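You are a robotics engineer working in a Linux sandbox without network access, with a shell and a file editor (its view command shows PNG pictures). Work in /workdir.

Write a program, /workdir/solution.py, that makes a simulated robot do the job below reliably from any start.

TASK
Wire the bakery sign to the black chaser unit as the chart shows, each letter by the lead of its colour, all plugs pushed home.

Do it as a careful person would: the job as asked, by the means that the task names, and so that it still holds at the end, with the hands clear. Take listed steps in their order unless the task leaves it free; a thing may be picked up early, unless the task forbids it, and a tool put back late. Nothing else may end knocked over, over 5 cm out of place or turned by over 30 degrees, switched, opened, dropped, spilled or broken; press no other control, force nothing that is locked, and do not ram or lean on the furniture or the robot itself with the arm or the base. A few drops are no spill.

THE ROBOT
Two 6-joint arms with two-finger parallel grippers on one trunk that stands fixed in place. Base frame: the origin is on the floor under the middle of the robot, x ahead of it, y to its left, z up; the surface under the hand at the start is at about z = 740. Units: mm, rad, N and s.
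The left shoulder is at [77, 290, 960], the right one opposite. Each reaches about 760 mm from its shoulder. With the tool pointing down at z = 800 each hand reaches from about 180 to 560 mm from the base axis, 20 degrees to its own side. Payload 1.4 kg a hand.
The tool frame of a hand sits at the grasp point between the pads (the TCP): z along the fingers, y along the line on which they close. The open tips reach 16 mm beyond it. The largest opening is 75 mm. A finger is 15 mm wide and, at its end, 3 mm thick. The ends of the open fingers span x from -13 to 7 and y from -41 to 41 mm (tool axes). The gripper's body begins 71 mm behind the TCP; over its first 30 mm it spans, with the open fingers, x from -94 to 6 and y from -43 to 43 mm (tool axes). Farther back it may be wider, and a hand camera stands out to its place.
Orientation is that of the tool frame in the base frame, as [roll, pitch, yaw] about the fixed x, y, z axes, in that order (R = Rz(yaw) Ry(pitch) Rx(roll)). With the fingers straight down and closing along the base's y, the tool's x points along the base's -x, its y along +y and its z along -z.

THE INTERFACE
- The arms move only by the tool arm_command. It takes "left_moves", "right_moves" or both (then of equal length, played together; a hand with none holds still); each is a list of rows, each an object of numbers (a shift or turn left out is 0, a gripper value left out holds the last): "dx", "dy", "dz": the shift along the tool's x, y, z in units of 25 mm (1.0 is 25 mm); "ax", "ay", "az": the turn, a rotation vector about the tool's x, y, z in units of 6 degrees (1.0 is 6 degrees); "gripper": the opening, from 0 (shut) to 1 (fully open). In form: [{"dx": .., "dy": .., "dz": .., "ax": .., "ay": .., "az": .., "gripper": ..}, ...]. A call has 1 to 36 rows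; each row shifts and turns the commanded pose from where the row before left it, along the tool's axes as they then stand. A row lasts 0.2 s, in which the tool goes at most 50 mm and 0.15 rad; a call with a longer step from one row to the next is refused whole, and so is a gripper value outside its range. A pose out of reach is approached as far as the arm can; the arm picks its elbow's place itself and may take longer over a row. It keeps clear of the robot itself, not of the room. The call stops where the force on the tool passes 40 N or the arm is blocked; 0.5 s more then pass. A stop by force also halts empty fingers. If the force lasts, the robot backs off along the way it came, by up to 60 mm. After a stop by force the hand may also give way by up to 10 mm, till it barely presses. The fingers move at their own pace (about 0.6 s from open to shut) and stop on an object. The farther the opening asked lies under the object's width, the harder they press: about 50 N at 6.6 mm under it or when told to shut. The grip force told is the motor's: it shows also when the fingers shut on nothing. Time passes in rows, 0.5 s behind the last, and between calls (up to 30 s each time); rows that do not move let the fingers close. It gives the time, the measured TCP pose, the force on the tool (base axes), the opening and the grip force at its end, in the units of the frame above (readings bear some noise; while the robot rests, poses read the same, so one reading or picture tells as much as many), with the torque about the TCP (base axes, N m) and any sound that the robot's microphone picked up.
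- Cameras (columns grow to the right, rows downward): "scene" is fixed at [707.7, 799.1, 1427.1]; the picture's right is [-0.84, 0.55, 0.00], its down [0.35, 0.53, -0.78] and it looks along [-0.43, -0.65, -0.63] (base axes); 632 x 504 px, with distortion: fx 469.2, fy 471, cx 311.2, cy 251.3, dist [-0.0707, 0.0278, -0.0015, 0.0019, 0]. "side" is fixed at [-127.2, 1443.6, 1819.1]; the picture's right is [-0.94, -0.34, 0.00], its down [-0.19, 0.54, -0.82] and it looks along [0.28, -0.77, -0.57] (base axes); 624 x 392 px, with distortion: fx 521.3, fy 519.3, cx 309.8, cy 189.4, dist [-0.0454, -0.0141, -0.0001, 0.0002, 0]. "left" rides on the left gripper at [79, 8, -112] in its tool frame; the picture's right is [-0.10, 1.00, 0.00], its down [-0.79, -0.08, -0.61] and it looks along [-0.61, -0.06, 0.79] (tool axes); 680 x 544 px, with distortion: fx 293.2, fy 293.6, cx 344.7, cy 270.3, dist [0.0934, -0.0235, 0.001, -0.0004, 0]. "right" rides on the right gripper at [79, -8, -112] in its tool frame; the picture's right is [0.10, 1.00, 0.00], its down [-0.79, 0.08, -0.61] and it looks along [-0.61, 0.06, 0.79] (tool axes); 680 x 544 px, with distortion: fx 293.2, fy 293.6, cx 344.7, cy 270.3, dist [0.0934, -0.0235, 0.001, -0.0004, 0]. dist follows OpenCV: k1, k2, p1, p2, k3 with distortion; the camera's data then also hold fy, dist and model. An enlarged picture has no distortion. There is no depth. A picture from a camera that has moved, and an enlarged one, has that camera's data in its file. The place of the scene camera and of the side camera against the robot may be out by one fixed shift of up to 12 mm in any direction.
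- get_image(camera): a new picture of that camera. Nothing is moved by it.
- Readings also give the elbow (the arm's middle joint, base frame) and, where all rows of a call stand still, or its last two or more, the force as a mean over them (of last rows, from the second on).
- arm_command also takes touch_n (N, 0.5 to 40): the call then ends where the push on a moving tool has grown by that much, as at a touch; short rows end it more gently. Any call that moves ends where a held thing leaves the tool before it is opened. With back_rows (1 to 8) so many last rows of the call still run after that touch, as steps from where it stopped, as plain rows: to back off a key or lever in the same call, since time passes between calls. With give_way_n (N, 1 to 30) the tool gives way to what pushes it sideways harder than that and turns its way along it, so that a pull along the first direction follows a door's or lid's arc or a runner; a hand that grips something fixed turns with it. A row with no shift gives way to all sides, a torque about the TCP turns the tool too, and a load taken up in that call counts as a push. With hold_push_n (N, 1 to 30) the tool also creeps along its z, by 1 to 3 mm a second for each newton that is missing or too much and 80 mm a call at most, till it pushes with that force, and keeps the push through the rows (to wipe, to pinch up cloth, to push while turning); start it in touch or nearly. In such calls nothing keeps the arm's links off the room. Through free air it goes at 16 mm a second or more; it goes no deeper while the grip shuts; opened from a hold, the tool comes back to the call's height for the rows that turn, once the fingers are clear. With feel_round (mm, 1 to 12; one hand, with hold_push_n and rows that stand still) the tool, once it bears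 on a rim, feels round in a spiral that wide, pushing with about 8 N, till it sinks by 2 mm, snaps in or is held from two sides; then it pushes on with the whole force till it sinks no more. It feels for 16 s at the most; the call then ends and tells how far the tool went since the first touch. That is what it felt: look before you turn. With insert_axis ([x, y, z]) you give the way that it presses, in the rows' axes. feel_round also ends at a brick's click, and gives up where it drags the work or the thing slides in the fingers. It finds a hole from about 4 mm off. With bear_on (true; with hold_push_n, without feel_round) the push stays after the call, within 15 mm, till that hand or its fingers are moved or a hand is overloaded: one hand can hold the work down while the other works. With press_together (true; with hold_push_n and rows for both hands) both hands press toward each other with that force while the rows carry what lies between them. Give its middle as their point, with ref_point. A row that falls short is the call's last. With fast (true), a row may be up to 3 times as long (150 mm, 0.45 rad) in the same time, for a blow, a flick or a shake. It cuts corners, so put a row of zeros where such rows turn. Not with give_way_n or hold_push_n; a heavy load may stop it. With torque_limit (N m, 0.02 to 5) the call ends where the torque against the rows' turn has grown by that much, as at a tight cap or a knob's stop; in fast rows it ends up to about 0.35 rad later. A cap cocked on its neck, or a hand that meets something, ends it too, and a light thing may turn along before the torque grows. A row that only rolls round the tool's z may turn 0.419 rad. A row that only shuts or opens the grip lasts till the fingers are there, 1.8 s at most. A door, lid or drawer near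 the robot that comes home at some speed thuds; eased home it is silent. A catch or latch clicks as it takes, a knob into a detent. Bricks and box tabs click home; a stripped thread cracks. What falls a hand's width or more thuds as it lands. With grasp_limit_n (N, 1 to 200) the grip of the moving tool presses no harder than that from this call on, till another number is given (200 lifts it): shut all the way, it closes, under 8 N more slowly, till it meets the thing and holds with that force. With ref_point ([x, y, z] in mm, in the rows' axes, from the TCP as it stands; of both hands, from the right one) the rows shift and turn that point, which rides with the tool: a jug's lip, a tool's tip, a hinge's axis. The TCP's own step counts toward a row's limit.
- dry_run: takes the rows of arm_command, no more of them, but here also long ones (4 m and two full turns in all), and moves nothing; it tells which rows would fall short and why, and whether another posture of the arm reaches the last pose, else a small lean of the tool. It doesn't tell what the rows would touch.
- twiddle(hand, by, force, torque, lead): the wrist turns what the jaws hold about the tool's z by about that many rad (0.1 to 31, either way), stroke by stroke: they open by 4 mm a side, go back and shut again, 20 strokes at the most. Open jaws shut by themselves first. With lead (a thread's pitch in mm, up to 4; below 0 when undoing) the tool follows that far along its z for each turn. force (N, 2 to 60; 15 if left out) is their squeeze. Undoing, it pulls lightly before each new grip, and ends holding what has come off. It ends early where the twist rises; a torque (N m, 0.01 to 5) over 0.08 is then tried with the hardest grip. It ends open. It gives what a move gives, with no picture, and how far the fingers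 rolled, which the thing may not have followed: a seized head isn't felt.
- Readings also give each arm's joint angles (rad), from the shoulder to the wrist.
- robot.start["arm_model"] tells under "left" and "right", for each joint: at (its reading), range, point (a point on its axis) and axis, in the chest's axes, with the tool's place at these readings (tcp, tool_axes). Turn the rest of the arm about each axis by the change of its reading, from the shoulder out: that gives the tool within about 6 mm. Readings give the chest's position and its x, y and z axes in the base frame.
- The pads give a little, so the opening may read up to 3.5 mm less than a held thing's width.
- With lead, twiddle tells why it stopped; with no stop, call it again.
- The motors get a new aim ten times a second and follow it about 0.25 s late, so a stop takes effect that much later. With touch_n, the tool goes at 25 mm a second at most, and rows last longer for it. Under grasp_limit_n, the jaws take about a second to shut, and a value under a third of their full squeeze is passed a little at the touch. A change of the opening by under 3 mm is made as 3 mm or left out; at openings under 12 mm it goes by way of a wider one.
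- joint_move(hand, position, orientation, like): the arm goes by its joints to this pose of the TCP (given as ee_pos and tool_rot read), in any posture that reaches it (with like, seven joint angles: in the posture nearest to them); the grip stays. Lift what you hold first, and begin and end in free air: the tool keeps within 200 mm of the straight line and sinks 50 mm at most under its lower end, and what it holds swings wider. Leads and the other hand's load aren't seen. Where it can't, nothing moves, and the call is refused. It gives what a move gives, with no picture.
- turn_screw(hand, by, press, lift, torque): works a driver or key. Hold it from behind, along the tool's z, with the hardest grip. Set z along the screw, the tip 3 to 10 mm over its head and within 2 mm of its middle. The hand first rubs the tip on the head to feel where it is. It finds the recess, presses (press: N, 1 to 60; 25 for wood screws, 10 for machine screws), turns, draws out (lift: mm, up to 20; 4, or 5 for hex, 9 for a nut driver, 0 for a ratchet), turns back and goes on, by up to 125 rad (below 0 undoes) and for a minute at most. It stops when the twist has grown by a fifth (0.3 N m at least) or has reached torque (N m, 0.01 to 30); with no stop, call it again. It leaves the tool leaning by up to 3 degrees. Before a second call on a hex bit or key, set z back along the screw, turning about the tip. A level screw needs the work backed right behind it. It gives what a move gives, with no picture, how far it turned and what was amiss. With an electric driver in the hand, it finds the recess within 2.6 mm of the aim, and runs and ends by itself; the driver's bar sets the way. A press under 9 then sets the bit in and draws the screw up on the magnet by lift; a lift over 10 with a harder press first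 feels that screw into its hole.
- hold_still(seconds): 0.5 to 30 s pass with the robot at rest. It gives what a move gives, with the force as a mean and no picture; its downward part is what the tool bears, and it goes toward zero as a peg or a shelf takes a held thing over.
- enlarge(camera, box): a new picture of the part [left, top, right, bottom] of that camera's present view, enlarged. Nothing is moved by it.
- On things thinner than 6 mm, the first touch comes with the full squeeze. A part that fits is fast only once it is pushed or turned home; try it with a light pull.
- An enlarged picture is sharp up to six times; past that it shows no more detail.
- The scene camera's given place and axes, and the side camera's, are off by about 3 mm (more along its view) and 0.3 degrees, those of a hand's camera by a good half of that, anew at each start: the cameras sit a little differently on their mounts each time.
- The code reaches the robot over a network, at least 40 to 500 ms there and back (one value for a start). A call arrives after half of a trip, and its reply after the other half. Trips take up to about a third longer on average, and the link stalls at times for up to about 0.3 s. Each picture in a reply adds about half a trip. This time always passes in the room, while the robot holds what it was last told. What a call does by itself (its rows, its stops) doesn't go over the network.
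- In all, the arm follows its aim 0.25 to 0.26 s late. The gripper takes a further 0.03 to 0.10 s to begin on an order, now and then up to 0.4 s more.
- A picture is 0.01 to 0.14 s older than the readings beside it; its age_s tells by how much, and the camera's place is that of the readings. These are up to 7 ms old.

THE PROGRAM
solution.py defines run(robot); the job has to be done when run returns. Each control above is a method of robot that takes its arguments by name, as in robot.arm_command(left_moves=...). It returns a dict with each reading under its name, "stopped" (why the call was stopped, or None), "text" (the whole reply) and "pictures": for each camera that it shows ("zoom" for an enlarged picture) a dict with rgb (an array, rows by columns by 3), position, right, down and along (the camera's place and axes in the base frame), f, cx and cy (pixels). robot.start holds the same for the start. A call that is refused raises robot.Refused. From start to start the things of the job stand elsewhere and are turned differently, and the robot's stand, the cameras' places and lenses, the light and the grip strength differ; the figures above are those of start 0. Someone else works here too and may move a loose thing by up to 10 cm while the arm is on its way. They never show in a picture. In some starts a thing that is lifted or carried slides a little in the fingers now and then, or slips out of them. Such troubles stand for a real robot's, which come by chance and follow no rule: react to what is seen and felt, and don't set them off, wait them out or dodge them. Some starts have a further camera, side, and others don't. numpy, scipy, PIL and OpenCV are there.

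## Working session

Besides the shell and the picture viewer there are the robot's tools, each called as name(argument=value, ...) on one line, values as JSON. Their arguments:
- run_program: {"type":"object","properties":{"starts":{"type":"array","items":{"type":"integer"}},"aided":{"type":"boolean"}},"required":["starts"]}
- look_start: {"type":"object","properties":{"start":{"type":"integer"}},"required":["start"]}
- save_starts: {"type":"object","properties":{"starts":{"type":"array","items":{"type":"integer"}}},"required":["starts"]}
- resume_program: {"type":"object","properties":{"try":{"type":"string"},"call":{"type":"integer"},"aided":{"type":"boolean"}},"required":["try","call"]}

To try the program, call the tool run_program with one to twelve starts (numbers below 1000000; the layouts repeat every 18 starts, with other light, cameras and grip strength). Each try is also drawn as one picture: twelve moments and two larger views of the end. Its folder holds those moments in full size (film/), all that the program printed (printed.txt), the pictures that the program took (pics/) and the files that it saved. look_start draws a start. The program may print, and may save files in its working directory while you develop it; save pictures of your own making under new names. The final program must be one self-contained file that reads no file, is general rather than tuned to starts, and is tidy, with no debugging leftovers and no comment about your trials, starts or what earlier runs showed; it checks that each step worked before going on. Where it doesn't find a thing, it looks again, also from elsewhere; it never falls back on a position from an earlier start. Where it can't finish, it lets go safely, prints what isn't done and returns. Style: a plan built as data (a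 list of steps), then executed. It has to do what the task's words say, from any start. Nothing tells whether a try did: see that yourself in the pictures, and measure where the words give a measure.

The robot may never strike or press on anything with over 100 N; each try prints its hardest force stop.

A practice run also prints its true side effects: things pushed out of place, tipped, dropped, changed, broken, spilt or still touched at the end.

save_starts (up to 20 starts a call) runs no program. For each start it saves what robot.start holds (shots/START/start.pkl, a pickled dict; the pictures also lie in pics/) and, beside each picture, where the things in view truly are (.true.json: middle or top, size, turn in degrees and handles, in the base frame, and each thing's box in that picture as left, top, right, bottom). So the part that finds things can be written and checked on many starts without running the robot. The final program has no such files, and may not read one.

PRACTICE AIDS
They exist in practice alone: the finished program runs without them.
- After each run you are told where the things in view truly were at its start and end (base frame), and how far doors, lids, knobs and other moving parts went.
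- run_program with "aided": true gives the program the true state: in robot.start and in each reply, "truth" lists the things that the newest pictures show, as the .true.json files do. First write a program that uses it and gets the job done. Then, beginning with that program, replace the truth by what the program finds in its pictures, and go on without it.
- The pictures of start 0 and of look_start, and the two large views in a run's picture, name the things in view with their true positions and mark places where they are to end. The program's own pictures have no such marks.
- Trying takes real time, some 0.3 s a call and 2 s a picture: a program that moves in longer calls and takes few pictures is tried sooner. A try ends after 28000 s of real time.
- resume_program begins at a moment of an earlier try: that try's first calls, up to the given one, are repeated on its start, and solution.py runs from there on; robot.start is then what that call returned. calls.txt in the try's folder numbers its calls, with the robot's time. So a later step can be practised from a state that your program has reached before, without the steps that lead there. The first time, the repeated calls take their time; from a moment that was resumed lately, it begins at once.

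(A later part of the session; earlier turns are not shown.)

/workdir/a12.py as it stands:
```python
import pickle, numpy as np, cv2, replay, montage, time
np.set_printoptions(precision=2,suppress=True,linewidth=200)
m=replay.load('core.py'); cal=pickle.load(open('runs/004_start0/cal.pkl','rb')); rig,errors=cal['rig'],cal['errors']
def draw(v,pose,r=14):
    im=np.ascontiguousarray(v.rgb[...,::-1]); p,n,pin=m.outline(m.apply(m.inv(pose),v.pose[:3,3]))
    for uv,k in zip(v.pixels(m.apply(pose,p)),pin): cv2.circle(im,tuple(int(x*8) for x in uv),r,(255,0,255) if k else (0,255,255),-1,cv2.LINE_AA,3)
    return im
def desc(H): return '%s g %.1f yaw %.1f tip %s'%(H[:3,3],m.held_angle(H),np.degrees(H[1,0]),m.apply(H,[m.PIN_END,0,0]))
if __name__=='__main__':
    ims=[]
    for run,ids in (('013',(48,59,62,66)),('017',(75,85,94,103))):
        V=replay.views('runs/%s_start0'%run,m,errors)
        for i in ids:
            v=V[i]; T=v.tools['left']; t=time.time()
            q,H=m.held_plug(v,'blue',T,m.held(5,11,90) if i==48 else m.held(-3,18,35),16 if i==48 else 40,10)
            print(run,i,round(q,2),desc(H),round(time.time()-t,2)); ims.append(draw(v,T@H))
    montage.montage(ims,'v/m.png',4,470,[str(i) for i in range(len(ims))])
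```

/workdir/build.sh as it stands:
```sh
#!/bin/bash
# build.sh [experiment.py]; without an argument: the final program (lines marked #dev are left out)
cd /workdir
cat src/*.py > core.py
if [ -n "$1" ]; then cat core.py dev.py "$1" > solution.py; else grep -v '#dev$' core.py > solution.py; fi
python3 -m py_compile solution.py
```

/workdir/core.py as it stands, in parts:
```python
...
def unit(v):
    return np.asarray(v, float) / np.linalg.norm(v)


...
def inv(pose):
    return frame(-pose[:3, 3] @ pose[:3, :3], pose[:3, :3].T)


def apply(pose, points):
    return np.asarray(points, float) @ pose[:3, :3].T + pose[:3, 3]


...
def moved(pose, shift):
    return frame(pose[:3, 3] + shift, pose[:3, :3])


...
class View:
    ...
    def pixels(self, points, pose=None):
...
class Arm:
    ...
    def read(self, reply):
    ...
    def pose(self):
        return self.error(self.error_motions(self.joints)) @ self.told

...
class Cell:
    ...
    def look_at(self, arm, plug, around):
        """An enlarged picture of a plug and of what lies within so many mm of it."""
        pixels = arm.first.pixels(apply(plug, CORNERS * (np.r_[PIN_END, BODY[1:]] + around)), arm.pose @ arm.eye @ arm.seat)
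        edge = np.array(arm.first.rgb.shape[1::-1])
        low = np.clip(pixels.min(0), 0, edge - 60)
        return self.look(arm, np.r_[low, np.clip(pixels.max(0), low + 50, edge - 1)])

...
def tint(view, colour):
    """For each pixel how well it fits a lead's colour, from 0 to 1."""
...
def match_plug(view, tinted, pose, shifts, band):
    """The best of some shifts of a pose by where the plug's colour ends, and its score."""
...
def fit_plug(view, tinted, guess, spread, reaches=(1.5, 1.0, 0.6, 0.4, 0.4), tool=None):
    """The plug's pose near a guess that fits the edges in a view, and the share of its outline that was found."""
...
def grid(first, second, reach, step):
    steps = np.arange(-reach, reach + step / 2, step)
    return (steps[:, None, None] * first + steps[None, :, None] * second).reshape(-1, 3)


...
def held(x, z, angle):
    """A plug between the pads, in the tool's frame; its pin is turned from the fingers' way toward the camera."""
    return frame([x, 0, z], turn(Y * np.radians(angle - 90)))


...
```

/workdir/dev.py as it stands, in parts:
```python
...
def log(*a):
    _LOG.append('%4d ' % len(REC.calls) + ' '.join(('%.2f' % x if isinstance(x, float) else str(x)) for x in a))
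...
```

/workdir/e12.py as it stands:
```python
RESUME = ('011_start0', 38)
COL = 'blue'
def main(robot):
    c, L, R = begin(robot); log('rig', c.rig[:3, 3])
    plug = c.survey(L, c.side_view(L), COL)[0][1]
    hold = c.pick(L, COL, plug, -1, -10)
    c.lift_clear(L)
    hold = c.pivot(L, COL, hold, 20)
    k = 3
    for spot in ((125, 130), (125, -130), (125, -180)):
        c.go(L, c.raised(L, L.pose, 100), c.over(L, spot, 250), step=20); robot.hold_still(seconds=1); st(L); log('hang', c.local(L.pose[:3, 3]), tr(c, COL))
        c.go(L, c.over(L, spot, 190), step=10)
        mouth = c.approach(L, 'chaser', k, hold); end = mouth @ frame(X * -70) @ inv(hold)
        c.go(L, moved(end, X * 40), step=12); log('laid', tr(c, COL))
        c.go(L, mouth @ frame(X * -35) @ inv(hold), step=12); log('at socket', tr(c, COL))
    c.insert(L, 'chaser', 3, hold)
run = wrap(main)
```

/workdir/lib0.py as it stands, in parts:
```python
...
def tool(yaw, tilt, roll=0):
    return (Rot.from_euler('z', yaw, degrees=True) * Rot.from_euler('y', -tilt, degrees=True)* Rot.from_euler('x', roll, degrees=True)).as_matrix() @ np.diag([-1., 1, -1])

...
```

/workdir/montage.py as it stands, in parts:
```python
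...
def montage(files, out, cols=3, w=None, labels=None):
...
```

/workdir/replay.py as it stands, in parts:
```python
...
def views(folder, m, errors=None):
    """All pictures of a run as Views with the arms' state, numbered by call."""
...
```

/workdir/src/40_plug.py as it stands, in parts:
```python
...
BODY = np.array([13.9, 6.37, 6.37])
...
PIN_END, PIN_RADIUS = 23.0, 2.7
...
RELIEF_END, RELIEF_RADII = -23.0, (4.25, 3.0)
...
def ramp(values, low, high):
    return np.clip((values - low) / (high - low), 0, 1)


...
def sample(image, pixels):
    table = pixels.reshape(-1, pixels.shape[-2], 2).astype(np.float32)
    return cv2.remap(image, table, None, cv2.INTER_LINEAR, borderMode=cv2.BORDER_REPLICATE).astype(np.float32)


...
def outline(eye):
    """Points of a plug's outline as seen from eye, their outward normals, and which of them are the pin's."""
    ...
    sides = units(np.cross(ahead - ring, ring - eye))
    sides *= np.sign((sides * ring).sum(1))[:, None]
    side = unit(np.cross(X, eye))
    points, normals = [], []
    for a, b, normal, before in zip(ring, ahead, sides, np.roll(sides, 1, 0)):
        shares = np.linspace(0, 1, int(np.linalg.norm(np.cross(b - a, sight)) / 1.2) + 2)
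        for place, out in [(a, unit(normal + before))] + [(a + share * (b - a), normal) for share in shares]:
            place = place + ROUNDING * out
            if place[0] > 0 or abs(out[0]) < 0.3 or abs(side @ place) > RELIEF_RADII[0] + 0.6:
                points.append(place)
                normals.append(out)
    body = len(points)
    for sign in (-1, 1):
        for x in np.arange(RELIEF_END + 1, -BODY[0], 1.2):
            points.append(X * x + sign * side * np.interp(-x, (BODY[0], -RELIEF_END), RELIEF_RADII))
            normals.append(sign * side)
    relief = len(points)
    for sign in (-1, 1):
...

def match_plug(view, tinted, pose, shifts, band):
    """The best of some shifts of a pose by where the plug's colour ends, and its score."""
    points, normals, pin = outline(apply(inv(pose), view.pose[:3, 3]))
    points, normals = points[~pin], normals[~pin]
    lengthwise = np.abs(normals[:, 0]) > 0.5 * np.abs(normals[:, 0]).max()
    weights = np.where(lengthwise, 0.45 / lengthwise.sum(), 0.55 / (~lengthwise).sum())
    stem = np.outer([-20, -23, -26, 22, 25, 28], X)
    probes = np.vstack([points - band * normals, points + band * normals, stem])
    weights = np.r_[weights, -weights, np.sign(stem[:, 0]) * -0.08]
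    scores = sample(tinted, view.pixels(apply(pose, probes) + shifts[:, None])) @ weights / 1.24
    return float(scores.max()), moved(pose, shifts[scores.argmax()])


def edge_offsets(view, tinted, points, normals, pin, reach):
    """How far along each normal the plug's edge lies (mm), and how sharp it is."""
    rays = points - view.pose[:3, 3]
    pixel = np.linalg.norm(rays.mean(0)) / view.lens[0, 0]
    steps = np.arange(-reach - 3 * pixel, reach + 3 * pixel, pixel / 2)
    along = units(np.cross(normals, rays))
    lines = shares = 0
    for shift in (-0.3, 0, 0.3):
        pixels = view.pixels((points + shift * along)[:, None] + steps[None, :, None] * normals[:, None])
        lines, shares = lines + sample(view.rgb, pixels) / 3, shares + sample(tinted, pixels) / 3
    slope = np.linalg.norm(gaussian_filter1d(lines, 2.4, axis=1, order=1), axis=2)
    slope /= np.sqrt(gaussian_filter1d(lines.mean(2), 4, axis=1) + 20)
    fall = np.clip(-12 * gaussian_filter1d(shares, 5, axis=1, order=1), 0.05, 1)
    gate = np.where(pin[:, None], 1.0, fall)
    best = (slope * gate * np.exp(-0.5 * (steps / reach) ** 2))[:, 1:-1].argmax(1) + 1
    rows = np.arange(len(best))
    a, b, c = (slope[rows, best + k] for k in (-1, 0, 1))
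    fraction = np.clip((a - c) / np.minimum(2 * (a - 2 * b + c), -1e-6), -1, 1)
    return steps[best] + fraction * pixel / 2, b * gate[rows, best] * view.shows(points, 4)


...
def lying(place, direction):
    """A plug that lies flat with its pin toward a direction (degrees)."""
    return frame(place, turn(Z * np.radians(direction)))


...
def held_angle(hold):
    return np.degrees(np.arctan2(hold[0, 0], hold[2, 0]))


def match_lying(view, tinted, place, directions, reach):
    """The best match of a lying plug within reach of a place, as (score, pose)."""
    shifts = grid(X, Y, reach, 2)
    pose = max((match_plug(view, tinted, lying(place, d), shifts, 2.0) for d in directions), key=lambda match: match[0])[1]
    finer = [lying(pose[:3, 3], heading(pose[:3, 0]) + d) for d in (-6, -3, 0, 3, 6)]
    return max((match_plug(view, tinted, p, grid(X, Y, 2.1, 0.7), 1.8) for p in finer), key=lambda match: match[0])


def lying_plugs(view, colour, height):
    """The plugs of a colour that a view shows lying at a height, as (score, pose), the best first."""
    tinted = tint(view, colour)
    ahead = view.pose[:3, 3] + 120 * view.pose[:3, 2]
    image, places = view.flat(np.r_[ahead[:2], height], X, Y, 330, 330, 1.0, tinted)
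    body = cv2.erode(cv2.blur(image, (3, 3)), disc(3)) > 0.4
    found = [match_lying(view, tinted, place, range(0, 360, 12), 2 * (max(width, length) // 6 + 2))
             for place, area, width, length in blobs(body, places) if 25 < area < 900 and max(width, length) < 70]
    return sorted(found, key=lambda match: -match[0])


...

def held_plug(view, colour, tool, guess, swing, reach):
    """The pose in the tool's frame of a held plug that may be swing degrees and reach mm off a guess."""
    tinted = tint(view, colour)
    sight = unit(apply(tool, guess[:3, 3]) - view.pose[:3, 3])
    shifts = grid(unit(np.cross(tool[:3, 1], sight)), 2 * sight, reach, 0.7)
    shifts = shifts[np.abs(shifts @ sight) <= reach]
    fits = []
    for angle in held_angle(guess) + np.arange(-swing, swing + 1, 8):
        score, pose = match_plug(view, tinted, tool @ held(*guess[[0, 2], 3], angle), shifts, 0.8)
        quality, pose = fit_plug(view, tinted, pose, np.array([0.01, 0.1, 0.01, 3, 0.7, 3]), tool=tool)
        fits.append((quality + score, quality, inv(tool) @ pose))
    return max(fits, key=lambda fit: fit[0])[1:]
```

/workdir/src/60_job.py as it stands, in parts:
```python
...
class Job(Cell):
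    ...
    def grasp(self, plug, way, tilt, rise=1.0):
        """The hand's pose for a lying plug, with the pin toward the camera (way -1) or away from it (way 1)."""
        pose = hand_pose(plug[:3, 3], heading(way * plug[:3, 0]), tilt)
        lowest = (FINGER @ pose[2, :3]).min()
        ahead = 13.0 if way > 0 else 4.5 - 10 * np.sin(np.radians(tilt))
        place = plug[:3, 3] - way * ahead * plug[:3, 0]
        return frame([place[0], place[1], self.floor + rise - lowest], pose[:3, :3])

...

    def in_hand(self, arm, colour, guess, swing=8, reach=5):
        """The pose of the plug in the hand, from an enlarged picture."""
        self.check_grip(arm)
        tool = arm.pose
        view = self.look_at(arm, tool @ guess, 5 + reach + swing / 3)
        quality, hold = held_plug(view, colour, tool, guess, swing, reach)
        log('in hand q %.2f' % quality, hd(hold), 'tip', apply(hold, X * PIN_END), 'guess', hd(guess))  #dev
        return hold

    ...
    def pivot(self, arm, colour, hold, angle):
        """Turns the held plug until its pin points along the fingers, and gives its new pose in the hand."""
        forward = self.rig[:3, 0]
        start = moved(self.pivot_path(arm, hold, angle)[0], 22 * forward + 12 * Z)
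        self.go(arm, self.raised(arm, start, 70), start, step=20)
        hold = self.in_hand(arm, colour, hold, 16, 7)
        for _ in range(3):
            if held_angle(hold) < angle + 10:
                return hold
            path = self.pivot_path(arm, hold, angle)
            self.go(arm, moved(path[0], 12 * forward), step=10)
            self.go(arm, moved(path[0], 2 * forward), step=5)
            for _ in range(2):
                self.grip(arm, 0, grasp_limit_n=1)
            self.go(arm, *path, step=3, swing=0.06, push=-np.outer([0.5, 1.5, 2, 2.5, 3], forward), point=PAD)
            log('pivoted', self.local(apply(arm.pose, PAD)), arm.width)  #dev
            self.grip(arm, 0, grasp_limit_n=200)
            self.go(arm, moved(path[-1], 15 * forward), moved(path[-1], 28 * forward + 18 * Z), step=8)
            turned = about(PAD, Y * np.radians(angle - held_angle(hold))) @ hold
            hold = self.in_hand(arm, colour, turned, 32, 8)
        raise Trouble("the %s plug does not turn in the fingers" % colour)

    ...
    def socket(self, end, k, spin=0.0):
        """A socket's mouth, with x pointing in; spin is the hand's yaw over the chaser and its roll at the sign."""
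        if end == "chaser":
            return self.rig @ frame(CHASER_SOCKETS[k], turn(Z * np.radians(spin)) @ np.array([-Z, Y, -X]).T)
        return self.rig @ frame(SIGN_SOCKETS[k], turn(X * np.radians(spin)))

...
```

View /workdir/v/m.png

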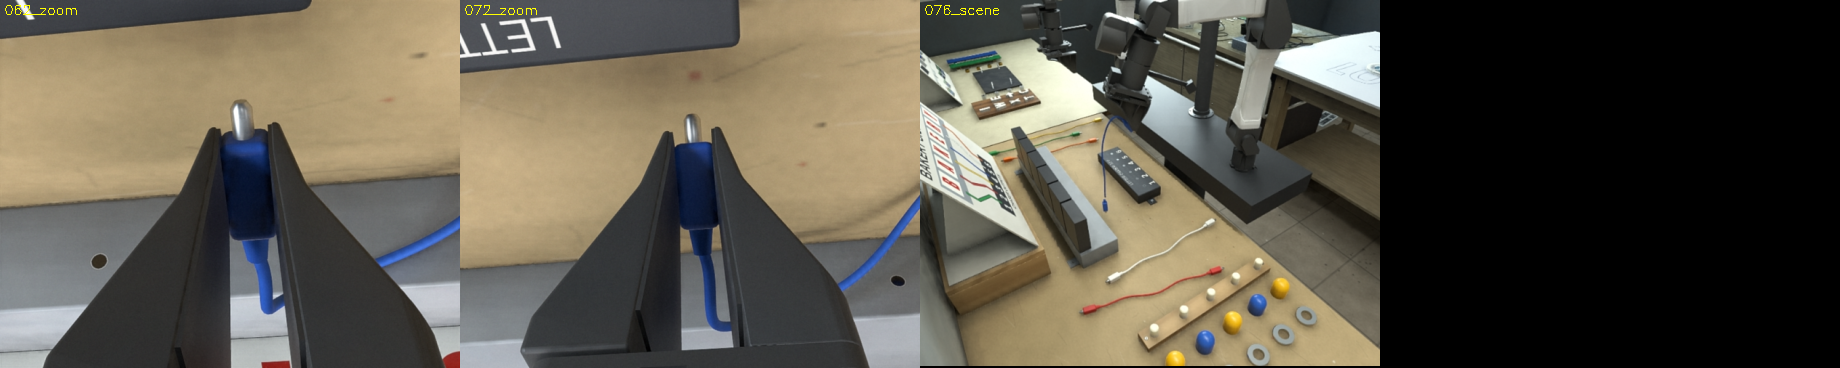

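```bash
cd /workdir; sed -i 's/place = plug\[:3, 3\] - way \* ahead \* plug\[:3, 0\]/place = plug[:3, 3] - ahead * plug[:3, 0]/; s/np.array(\[-Z, Y, -X\])/np.array([-Z, Y, X])/; s/4.5 - 10 \* np.sin/4.5 + 10 * np.sin/' src/60_job.py; ./build.sh e12.py; cat > a17.py <<'EOF'
from a12 import *
ims=[];tags=[]
for run,i,g in (('023',58,m.held(-8.3,4.2,20)),('023',50,m.held(-8.7,10.5,80)),('022',48,m.held(.4,12.7,75)),('022',65,m.held(-3.3,14.4,20))):
    v=replay.views('runs/%s_start0'%run,m,errors)[i]; T=v.tools['left']; tinted=m.tint(v,'blue')
    sight = m.unit(m.apply(T, g[:3, 3]) - v.pose[:3, 3]); shifts = m.grid(m.unit(np.cross(T[:3, 1], sight)), 2 * sight, 8, 0.7); shifts = shifts[np.abs(shifts @ sight) <= 8]
    res=[]
    for a in range(-12,110,12):
        sc,p=m.match_plug(v,tinted,T@m.held(g[0,3],g[2,3],a),shifts,0.8); q,p=m.fit_plug(v,tinted,p,np.array([0.01,0.1,0.01,3,0.7,3]),tool=T)
        print(run,i,a,'%.2f %.2f'%(sc,q),desc(m.inv(T)@p)); res.append((sc+q,p))
    res.sort(key=lambda r:-r[0]); p=res[0][1]; im=draw(v,p)
    for s in (-1,1):
        for uv in v.pixels(m.apply(T,m.FINGER+m.Y*s*6.4)): cv2.circle(im,tuple(int(x) for x in uv),2,(0,255,0),-1)
    ims.append(im); tags.append(desc(m.inv(T)@p))
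montage.montage(ims,'v/m.png',2,680,tags)
EOF
python3 a17.py
```

```text
023 58 -12 0.69 0.89 [-7.67 -0.31 10.92] g -12.0 yaw 0.0 tip [-12.47  -0.31  33.41]
023 58 0 0.86 0.81 [-9.66 -0.83 10.8 ] g -0.4 yaw 0.8 tip [-9.83 -0.51 33.8 ]
023 58 12 0.85 0.87 [-7.98  1.08  5.84] g 8.6 yaw -0.4 tip [-4.55  0.91 28.58]
023 58 24 0.76 0.70 [-12.87   0.19  11.52] g 23.0 yaw -0.8 tip [-3.89 -0.15 32.69]
023 58 36 0.77 0.64 [-13.1    0.08  10.95] g 37.7 yaw 0.1 tip [ 0.98  0.11 29.13]
023 58 48 0.79 0.68 [-12.89   0.11  11.02] g 49.7 yaw 0.0 tip [ 4.66  0.11 25.88]
023 58 60 0.87 0.95 [-11.55   0.2    9.64] g 59.7 yaw 0.3 tip [ 8.32  0.34 21.23]
023 58 72 0.86 0.97 [-13.76  -0.    12.17] g 71.7 yaw 1.0 tip [ 8.07  0.39 19.4 ]
023 58 84 0.87 0.75 [-13.25   0.21  11.81] g 91.5 yaw -0.1 tip [ 9.74  0.18 11.21]
023 58 96 0.85 0.74 [-8.8  -1.09  5.1 ] g 97.7 yaw 0.0 tip [13.99 -1.09  2.  ]
023 58 108 0.80 0.67 [-3.4   0.69 -1.26] g 110.7 yaw 0.1 tip [18.11  0.72 -9.4 ]
023 50 -12 0.52 0.56 [-11.13  -0.48  18.33] g -12.0 yaw -0.0 tip [-15.9   -0.49  40.83]
023 50 0 0.70 0.62 [-11.65  -1.12  16.59] g -2.4 yaw 0.1 tip [-12.6   -1.07  39.57]
023 50 12 0.68 0.62 [-12.42   1.    13.67] g 12.5 yaw 0.2 tip [-7.45  1.1  36.13]
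023 50 24 0.57 0.66 [-14.04  -0.14  14.93] g 28.8 yaw -1.1 tip [-2.98 -0.59 35.09]
023 50 36 0.62 0.60 [-14.24  -0.2   15.14] g 45.1 yaw -0.4 tip [ 2.04 -0.35 31.39]
023 50 48 0.63 0.62 [-15.    -0.24  16.33] g 46.3 yaw -0.4 tip [ 1.61 -0.4  32.23]
023 50 60 0.70 0.72 [-13.16   0.05  15.66] g 61.2 yaw 0.0 tip [ 6.99  0.05 26.75]
023 50 72 0.77 0.81 [-15.7    0.02  16.82] g 78.3 yaw 0.4 tip [ 6.81  0.19 21.5 ]
023 50 84 0.83 0.69 [-15.07   0.08  15.87] g 80.2 yaw 0.5 tip [ 7.59  0.3  19.77]
023 50 96 0.82 0.78 [-11.96  -0.7   11.69] g 96.3 yaw -0.1 tip [10.9  -0.75  9.17]
023 50 108 0.77 0.71 [-3.06 -0.57 -0.17] g 113.1 yaw -0.4 tip [18.1  -0.72 -9.19]
022 48 -12 0.58 0.84 [7.88 0.85 4.39] g -5.0 yaw -0.2 tip [ 5.87  0.79 27.3 ]
022 48 0 0.74 0.70 [6.99 0.92 2.59] g 5.7 yaw -0.2 tip [ 9.27  0.84 25.48]
022 48 12 0.81 0.67 [4.63 1.06 3.59] g 20.8 yaw -0.8 tip [12.81  0.74 25.09]
022 48 24 0.78 0.67 [1.9  0.67 7.42] g 31.4 yaw -0.4 tip [13.88  0.49 27.05]
022 48 36 0.70 0.65 [1.55 0.63 7.96] g 32.6 yaw -0.5 tip [13.95  0.44 27.33]
022 48 48 0.70 0.65 [0.94 0.66 8.99] g 51.2 yaw 0.6 tip [18.86  0.89 23.4 ]
022 48 60 0.72 0.70 [1.34 0.75 9.93] g 63.0 yaw 0.8 tip [21.84  1.05 20.36]
022 48 72 0.80 0.75 [ 0.2   0.64 11.65] g 65.4 yaw 0.5 tip [21.11  0.86 21.23]
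022 48 84 0.85 0.76 [-0.43  0.82 11.55] g 81.7 yaw 0.7 tip [22.33  1.09 14.86]
022 48 96 0.83 0.76 [1.32 0.91 8.4 ] g 92.1 yaw 0.8 tip [24.3   1.24  7.56]
022 48 108 0.76 0.69 [ 1.44  1.05 11.62] g 113.5 yaw -0.1 tip [22.53  1.01  2.43]
022 65 -12 0.65 0.86 [-2.84 -0.46 20.28] g -12.6 yaw 0.0 tip [-7.85 -0.45 42.72]
022 65 0 0.83 0.86 [-4.66 -0.33 19.14] g 0.6 yaw 0.0 tip [-4.4  -0.32 42.14]
022 65 12 0.95 0.78 [-5.7   0.45 17.1 ] g 16.3 yaw -0.5 tip [ 0.77  0.26 39.17]
022 65 24 0.92 1.00 [-6.52  0.4  16.04] g 37.8 yaw 0.3 tip [ 7.57  0.51 34.23]
022 65 36 0.95 1.00 [-7.95  0.23 18.71] g 38.7 yaw 0.3 tip [ 6.42  0.36 36.67]
022 65 48 0.94 1.00 [-8.28  0.19 19.32] g 38.9 yaw 0.3 tip [ 6.17  0.33 37.21]
022 65 60 0.91 0.85 [-8.74  0.19 20.68] g 54.1 yaw 1.0 tip [ 9.88  0.61 34.17]
022 65 72 0.91 0.68 [-9.37  0.17 21.48] g 73.6 yaw 0.9 tip [12.7   0.53 27.95]
022 65 84 0.85 0.79 [-9.4   0.63 21.67] g 89.9 yaw 1.1 tip [13.59  1.09 21.7 ]
022 65 96 0.81 0.70 [-7.09  0.78 17.48] g 91.7 yaw 1.3 tip [15.9   1.29 16.79]
022 65 108 0.79 0.81 [0.45 0.76 6.48] g 111.6 yaw 0.7 tip [21.83  1.03 -2.  ]
```

View /workdir/v/m.png

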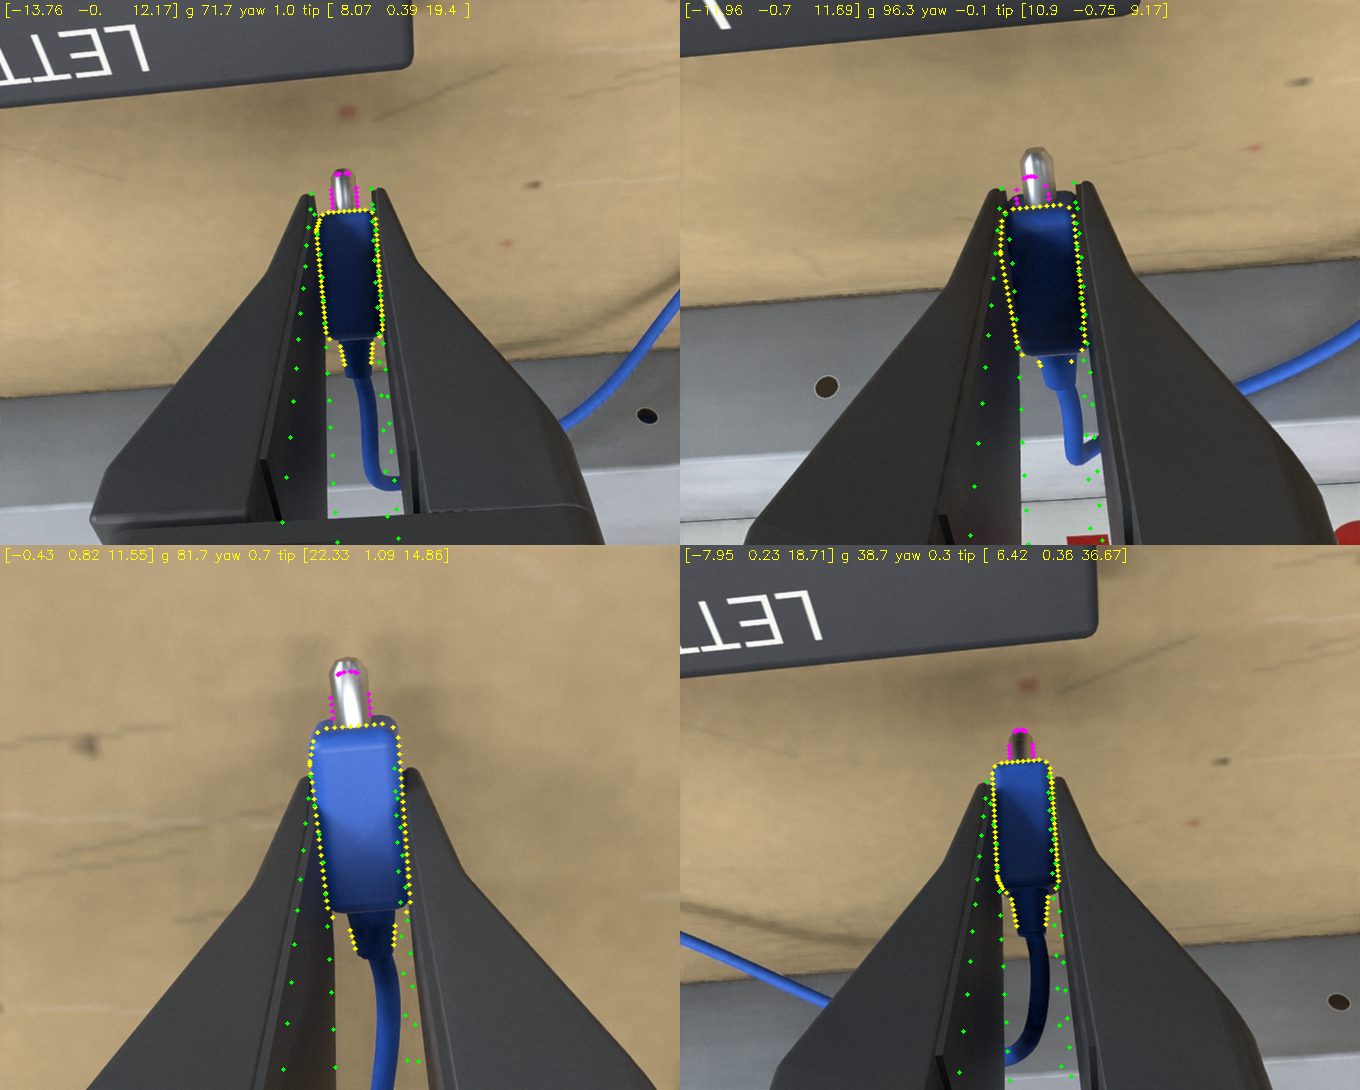

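```bash
cd /workdir; python3 - <<'EOF'
p='/workdir/src/40_plug.py'; s=open(p).read()
i=s.index('def edge_offsets')
s=s[:i]+'''def match_pin(view, pose, shifts, band):
    """For some shifts of a pose, how well the pin ends where it stops standing out from what lies behind."""
    eye = apply(inv(pose), view.pose[:3, 3])
    points, normals, pin = outline(eye)
    end = pin & (normals[:, 0] > 0.3)
    side = unit(np.cross(X, eye))
    ground = [X * x + side * out for x in (PIN_END - 1, PIN_END + 2) for out in (-4.2, 4.2)]
    probes = np.vstack([points[end] - band * normals[end], points[end] + band * normals[end], ground])
    colours = sample(view.rgb, view.pixels(apply(pose, probes) + shifts[:, None]))
    behind = np.median(colours[:, -4:], axis=1, keepdims=True)
    shade = np.log((colours[:, :-4] + 15) / (behind + 15))
    odd = ramp(np.abs(shade.mean(2)) + 2 * np.ptp(shade, axis=2), 0.15, 0.4)
    return odd[:, :end.sum()].mean(1) - odd[:, end.sum():].mean(1)


'''+s[i:]
s=s.replace('''def match_plug(view, tinted, pose, shifts, band):
    """The best of some shifts of a pose by where the plug's colour ends, and its score."""''','''def match_plug(view, tinted, pose, shifts, band):
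    """For some shifts of a pose, how well the plug's colour ends at its outline."""''')
s=s.replace('''    scores = sample(tinted, view.pixels(apply(pose, probes) + shifts[:, None])) @ weights / 1.24
    return float(scores.max()), moved(pose, shifts[scores.argmax()])
''','''    return sample(tinted, view.pixels(apply(pose, probes) + shifts[:, None])) @ weights / 1.24
''')
i=s.index('def match_lying'); j=s.index('def lying_plugs')
s=s[:i]+'''def match_lying(view, tinted, place, directions, reach):
    """The best match of a lying plug within reach of a place, as (score, pose)."""
    for shifts, band in ((grid(X, Y, reach, 2), 2.0), (grid(X, Y, 2.1, 0.7), 1.8)):
        scores = np.array([match_plug(view, tinted, lying(place, d), shifts, band) for d in directions])
        i, j = np.unravel_index(scores.argmax(), scores.shape)
        place, direction = place + shifts[j], directions[i]
        directions = direction + np.arange(-6, 7, 3)
    return float(scores.max()), lying(place, direction)


'''+s[j:]
open(p,'w').write(s)
EOF
./build.sh e12.py; cat > a17.py <<'EOF'
from a12 import *
ims=[];tags=[]
for run,i,g in (('023',58,m.held(-10.3,10.2,20)),('023',50,m.held(-8.7,10.5,80)),('022',48,m.held(.4,12.7,75)),('022',65,m.held(-5,16,20)),('013',48,m.held(5,11,90)),('013',59,m.held(-5,19.5,20))):
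    v=replay.views('runs/%s_start0'%run,m,errors)[i]; T=v.tools['left']; tinted=m.tint(v,'blue')
    sight = m.unit(m.apply(T, g[:3, 3]) - v.pose[:3, 3]); ac=m.unit(np.cross(T[:3, 1], sight))
    shifts=np.array([a*ac+b*sight+c*T[:3,1] for a in np.arange(-8,8,.3) for b in (-4,-2,0,2,4) for c in (-.6,0,.6)])
    res=[]
    for a in range(-12,110,6):
        P=T@m.held(g[0,3],g[2,3],a); s1=m.match_plug(v,tinted,P,shifts,0.6); s2=m.match_pin(v,P,shifts,0.6); j=(s1+.3*s2).argmax()
        res.append((s1[j]+.3*s2[j],a,m.moved(P,shifts[j]),s1[j],s2[j],shifts[j]@sight))
    print(run,i,' '.join('%d:%.2f/%.1f/%d'%(r[1],r[3],r[4],round(r[5])) for r in res))
    p=max(res,key=lambda r:r[0])[2]; print('   ',desc(m.inv(T)@p)); q,p=m.fit_plug(v,tinted,p,np.array([0.01,0.1,0.01,3,0.7,3]),(.6,.4,.4),tool=T); print('   ',q,desc(m.inv(T)@p)); im=draw(v,p,10)
    uv=v.pixels(p[:3,3]).astype(int); im=im[max(0,uv[1]-220):uv[1]+200,max(0,uv[0]-130):uv[0]+130]
    ims.append(im); tags.append('%s %d g %.0f'%(run,i,m.held_angle(m.inv(T)@p)))
montage.montage(ims,'v/m.png',6,320,tags)
EOF
python3 a17.py
```

```text
023 58 -12:0.19/nan/-4 -6:0.11/nan/-4 0:0.78/0.1/2 6:0.85/0.1/2 12:0.80/0.2/-4 18:0.80/0.1/2 24:0.81/0.1/4 30:0.80/0.1/4 36:0.81/0.1/4 42:0.58/1.0/0 48:0.83/0.3/4 54:0.84/0.9/2 60:0.87/1.0/2 66:0.84/1.0/2 72:0.74/1.0/-4 78:0.84/0.3/2 84:0.85/0.2/2 90:0.84/0.2/0 96:0.83/0.2/-2 102:0.78/0.1/4 108:0.80/0.1/4
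    [-14.4   -0.36   2.26] g -12.0 yaw -0.0 tip [-19.19  -0.36  24.75]
    0.1111111111111111 [-14.52  -0.36   2.15] g -11.9 yaw 0.0 tip [-19.27  -0.36  24.65]
023 50 -12:-0.09/nan/-4 -6:-0.14/nan/-4 0:0.57/0.0/4 6:0.57/0.3/4 12:0.54/0.3/-2 18:0.54/0.2/4 24:0.39/0.8/4 30:0.33/0.9/-2 36:0.34/0.9/2 42:0.37/0.9/0 48:0.35/1.0/0 54:0.57/0.5/4 60:0.60/0.9/4 66:0.59/0.9/4 72:0.53/1.0/4 78:0.54/1.0/0 84:0.55/1.0/-2 90:0.51/1.0/-4 96:0.43/1.0/2 102:0.73/0.1/-4 108:0.72/0.1/-4
    [-12.88  -0.36   2.6 ] g -12.0 yaw 0.0 tip [-17.66  -0.36  25.09]
    0.1111111111111111 [-12.64  -0.36   2.81] g -12.2 yaw -0.0 tip [-17.49  -0.36  25.3 ]
022 48 -12:-0.08/nan/-4 -6:-0.07/nan/-4 0:-0.08/nan/-4 6:0.76/0.1/-2 12:0.79/0.2/-4 18:0.76/0.0/-4 24:0.75/0.0/0 30:0.48/1.0/-2 36:0.46/1.0/-4 42:0.50/1.0/-4 48:0.53/1.0/-4 54:0.63/1.0/-2 60:0.75/1.0/0 66:0.82/0.9/0 72:0.78/1.0/0 78:0.73/1.0/-2 84:0.68/0.9/-4 90:0.88/0.0/0 96:0.86/0.1/-2 102:0.84/0.1/-2 108:0.78/0.2/0
    [-4.24 -0.34  5.06] g -12.0 yaw -0.0 tip [-9.02 -0.34 27.56]
    0.0 [-4.24 -0.34  5.06] g -12.0 yaw -0.0 tip [-9.02 -0.34 27.56]
022 65 -12:0.26/nan/-4 -6:0.26/nan/-4 0:0.80/0.0/4 6:0.86/0.1/-4 12:0.90/0.1/0 18:0.89/0.1/0 24:0.90/0.1/4 30:0.80/0.4/-4 36:0.88/0.9/4 42:0.85/1.0/4 48:0.84/0.3/4 54:0.88/0.0/4 60:0.87/0.0/4 66:0.84/0.0/4 72:0.82/0.0/4 78:0.79/0.0/0 84:0.72/0.5/4 90:0.74/0.7/4 96:0.72/0.6/4 102:0.70/0.4/4 108:0.71/0.3/4
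    [-9.51 -0.35  8.28] g -12.0 yaw 0.0 tip [-14.3   -0.35  30.78]
    0.1111111111111111 [-9.33 -0.35  8.43] g -12.1 yaw -0.0 tip [-14.16  -0.35  30.92]
013 48 -12:-0.01/nan/-4 -6:-0.00/nan/-4 0:-0.02/nan/-4 6:0.65/0.1/-4 12:0.66/0.0/-2 18:0.50/0.7/2 24:0.48/0.7/2 30:0.45/0.7/0 36:0.56/0.8/0 42:0.56/0.9/2 48:0.52/0.9/4 54:0.40/0.9/-2 60:0.44/0.9/-4 66:0.49/0.9/2 72:0.57/0.9/-4 78:0.50/0.9/0 84:0.58/0.9/4 90:0.74/0.9/2 96:0.78/0.9/-2 102:0.67/0.7/-2 108:0.55/0.9/0
    [ 0.19 -0.34  3.46] g -12.0 yaw 0.0 tip [-4.59 -0.34 25.96]
    0.0 [ 0.19 -0.34  3.46] g -12.0 yaw 0.0 tip [-4.59 -0.34 25.96]
013 59 -12:0.25/nan/-4 -6:0.18/nan/-4 0:0.49/1.0/4 6:0.81/0.1/2 12:0.84/0.1/4 18:0.80/1.0/4 24:0.90/0.8/4 30:0.87/0.0/4 36:0.84/0.0/4 42:0.83/0.0/4 48:0.82/0.0/4 54:0.82/0.0/4 60:0.84/0.0/4 66:0.80/0.0/4 72:0.78/0.0/4 78:0.76/0.0/4 84:0.75/0.0/4 90:0.78/0.0/4 96:0.78/0.0/2 102:0.77/0.0/-2 108:0.67/0.5/4
    [-9.6  -0.37 11.83] g -12.0 yaw -0.0 tip [-14.38  -0.37  34.33]
    0.1111111111111111 [-9.83 -0.37 11.64] g -11.8 yaw 0.0 tip [-14.55  -0.37  34.15]/workdir/core.py:683: RuntimeWarning: Mean of empty slice.
  return odd[:, :end.sum()].mean(1) - odd[:, end.sum():].mean(1)
numpy/_core/_methods.py:136: RuntimeWarning: invalid value encountered in divide
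  ret = um.true_divide(
```

View /workdir/v/m.png

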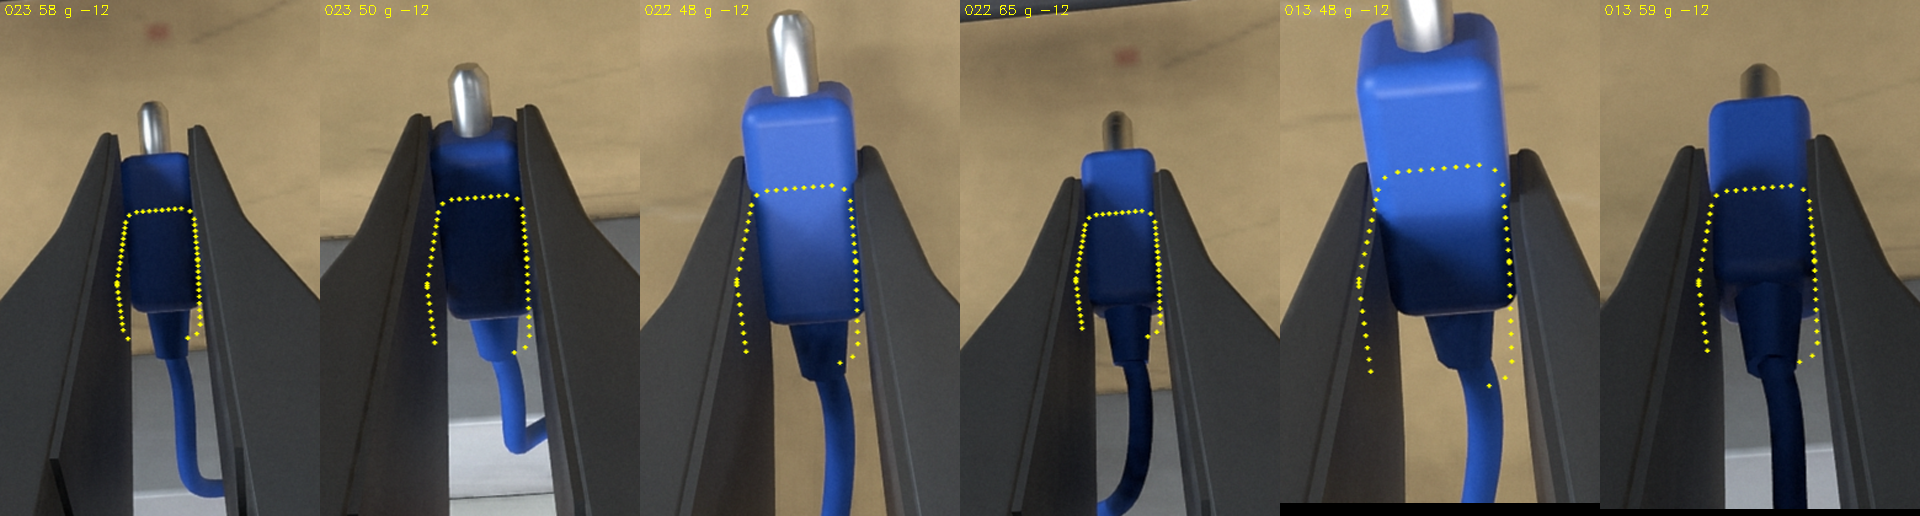

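```bash
cd /workdir; python3 - <<'EOF'
p='/workdir/src/40_plug.py'; s=open(p).read()
s=s.replace('''    end = pin & (normals[:, 0] > 0.3)
''','''    end = pin & (normals[:, 0] > 0.3)
    if not end.any():
        return np.zeros(len(shifts))
''')
open(p,'w').write(s)
p='/workdir/a17.py'; s=open(p).read()
s=s.replace("; im=draw(v,p,10)\n","; im=draw(v,p,10); t=np.dstack([tinted*255]*3).astype(np.uint8)\n").replace("im=im[max(0,uv[1]-220):uv[1]+200,max(0,uv[0]-130):uv[0]+130]","im=np.vstack([x[max(0,uv[1]-220):uv[1]+200,max(0,uv[0]-130):uv[0]+130] for x in (im,t)])").replace("    print(run,i,' '.join","    (run,i,' '.join")
open(p,'w').write(s)
EOF
./build.sh e12.py; python3 a17.py
```

```text
    [-12.37  -0.12  11.16] g 60.0 yaw -0.0 tip [ 7.55 -0.12 22.66]
    1.0 [-11.58   0.18   9.7 ] g 59.8 yaw 0.3 tip [ 8.29  0.3  21.28]
    [-11.43   0.36  13.46] g 60.0 yaw -0.0 tip [ 8.49  0.36 24.96]
    0.5714285714285714 [-10.83  -0.06  12.27] g 61.6 yaw 0.5 tip [ 9.41  0.12 23.2 ]
    [-0.02  0.6  12.43] g 66.0 yaw 0.0 tip [20.99  0.6  21.79]
    0.7169811320754716 [1.4  0.74 9.75] g 63.6 yaw 0.8 tip [22.01  1.06 19.97]
    [-7.85 -0.25 18.9 ] g 36.0 yaw -0.0 tip [ 5.67 -0.25 37.51]
    1.0 [-7.46  0.29 17.79] g 38.4 yaw 0.3 tip [ 6.82  0.41 35.82]
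    [ 7.4   0.13 10.11] g 96.0 yaw -0.0 tip [30.27  0.13  7.71]
    0.851063829787234 [ 6.56  0.28 12.32] g 97.5 yaw 0.2 tip [29.36  0.38  9.32]
    [-7.82 -0.23 22.44] g 24.0 yaw 0.0 tip [ 1.53 -0.23 43.45]
    1.0 [-6.88  0.38 21.16] g 21.9 yaw 0.1 tip [ 1.7   0.44 42.5 ]
```

View /workdir/v/m.png

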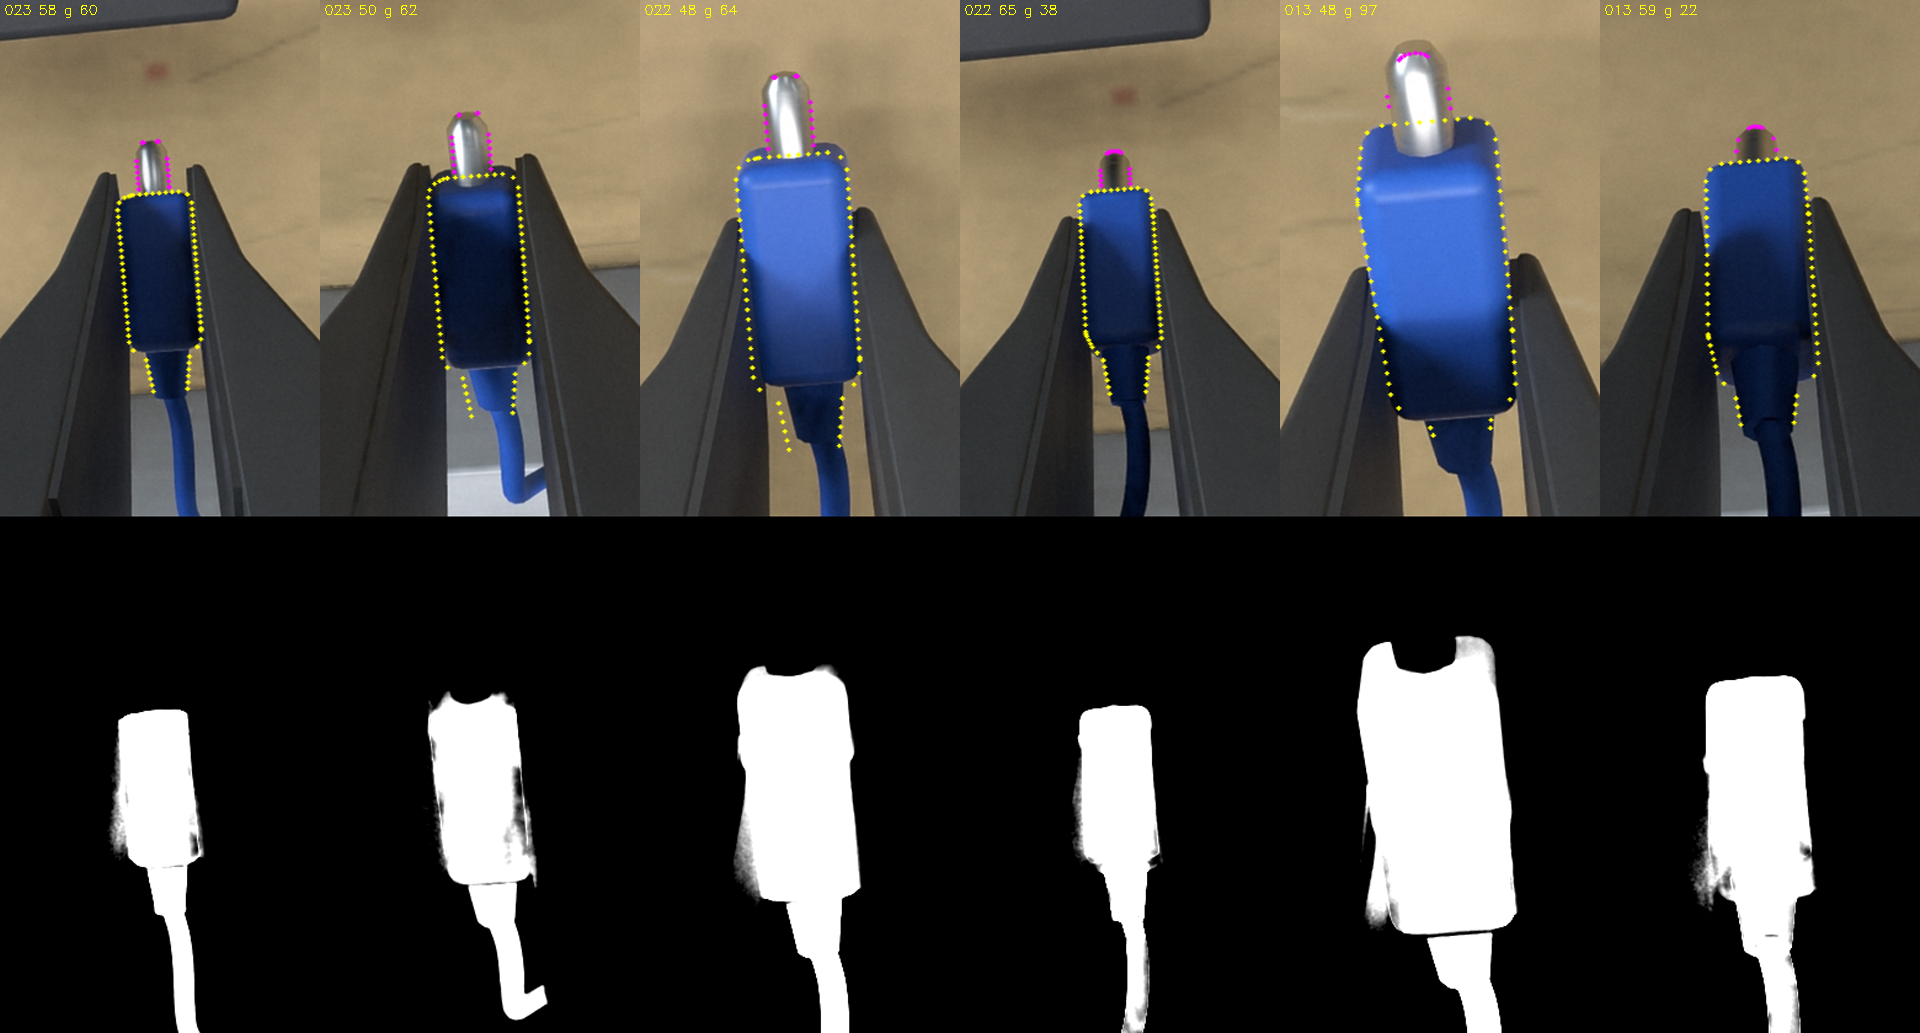

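```bash
cd /workdir; python3 - <<'EOF'
p='/workdir/src/40_plug.py'; s=open(p).read()
s=s.replace('''            if place[0] > 0 or abs(out[0]) < 0.3 or abs(side @ place) > RELIEF_RADII[0] + 0.6:
''','''            stem = RELIEF_RADII[0] if place[0] < 0 else PIN_RADIUS if eye[0] > BODY[0] else -1
            if abs(out[0]) < 0.3 or abs(side @ place) > stem + 0.6:
''')
i=s.index('def held_plug')
s=s[:i]+'''def held_plug(view, colour, tool, guess, angles, reach):
    """The pose in the tool's frame of a held plug, at one of some angles and up to reach mm off a guess, and its score."""
    tinted = tint(view, colour)
    sight = unit(apply(tool, guess[:3, 3]) - view.pose[:3, 3])
    steps = np.array(np.meshgrid(np.arange(-reach, reach, 0.3), (-4, -2, 0, 2, 4), (-0.6, 0, 0.6))).reshape(3, -1).T
    shifts = steps @ [unit(np.cross(tool[:3, 1], sight)), sight, tool[:3, 1]]

    def scores(pose, shifts):
        return (match_plug(view, tinted, pose, shifts, 0.6) + 0.3 * match_pin(view, pose, shifts, 0.6)) / 1.3

    matches = []
    for angle in angles:
        pose = tool @ held(guess[0, 3], guess[2, 3], angle)
        found = scores(pose, shifts) - 0.002 * steps[:, 1] ** 2
        matches.append((found.max(), moved(pose, shifts[found.argmax()])))
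    fits = []
    for _, pose in sorted(matches, key=lambda match: -match[0])[:4]:
        quality, pose = fit_plug(view, tinted, pose, np.array([0.01, 0.1, 0.01, 2, 0.7, 2]), (0.6, 0.4, 0.4), tool)
        fits.append((0.75 * scores(pose, np.zeros((1, 3)))[0] + 0.25 * quality, inv(tool) @ pose))
    return max(fits, key=lambda fit: fit[0])
'''
open(p,'w').write(s)
p='/workdir/src/60_job.py'; s=open(p).read()
s=s.replace("def in_hand(self, arm, colour, guess, swing=8, reach=5):","def in_hand(self, arm, colour, guess, least, most, reach=8):")
s=s.replace("view = self.look_at(arm, tool @ guess, 5 + reach + swing / 3)","view = self.look_at(arm, tool @ guess, 18)")
s=s.replace("held_plug(view, colour, tool, guess, swing, reach)","held_plug(view, colour, tool, guess, np.arange(least, most + 1, 5), reach)")
s=s.replace("self.in_hand(arm, colour, hold, 16, 7)","self.in_hand(arm, colour, hold, 50, 115)").replace("self.in_hand(arm, colour, turned, 32, 8)","self.in_hand(arm, colour, turned, 0, 90)")
open(p,'w').write(s)
EOF
./build.sh e12.py; cat > a17.py <<'EOF'
from a12 import *
for run,i,g in (('023',58,m.held(-10.3,10.2,20)),('023',50,m.held(-8.7,10.5,80)),('022',48,m.held(.4,12.7,75)),('022',57,m.held(.4,12.7,75)),('022',65,m.held(-3,14,20)),('013',48,m.held(5,11,90)),('013',59,m.held(-3,18,20))):
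    v=replay.views('runs/%s_start0'%run,m,errors)[i]; T=v.tools['left']; t=time.time()
    q,H=m.held_plug(v,'blue',T,g,np.arange(0,116,5),8); print(run,i,round(q,2),desc(H),round(time.time()-t,1))
EOF
python3 a17.py
```

```text
023 58 0.85 [-11.63   0.17   9.78] g 59.5 yaw 0.3 tip [ 8.19  0.29 21.46] 0.3
023 50 0.76 [-11.44   0.15  14.51] g 73.9 yaw -0.0 tip [10.66  0.13 20.91] 0.3
022 48 0.88 [ 0.53  0.83 12.69] g 75.4 yaw 0.4 tip [22.79  1.01 18.48] 0.3
022 57 0.77 [-0.1   0.27 12.47] g 77.9 yaw 0.4 tip [22.39  0.42 17.3 ] 0.3
022 65 0.9 [-6.76  0.38 16.46] g 38.0 yaw 0.3 tip [ 7.41  0.49 34.58] 0.3
013 48 0.86 [ 6.72  0.31 11.97] g 97.6 yaw 0.3 tip [29.52  0.41  8.93] 0.3
013 59 0.88 [-6.39  0.43 20.29] g 21.7 yaw 0.1 tip [ 2.12  0.48 41.65] 0.3
```

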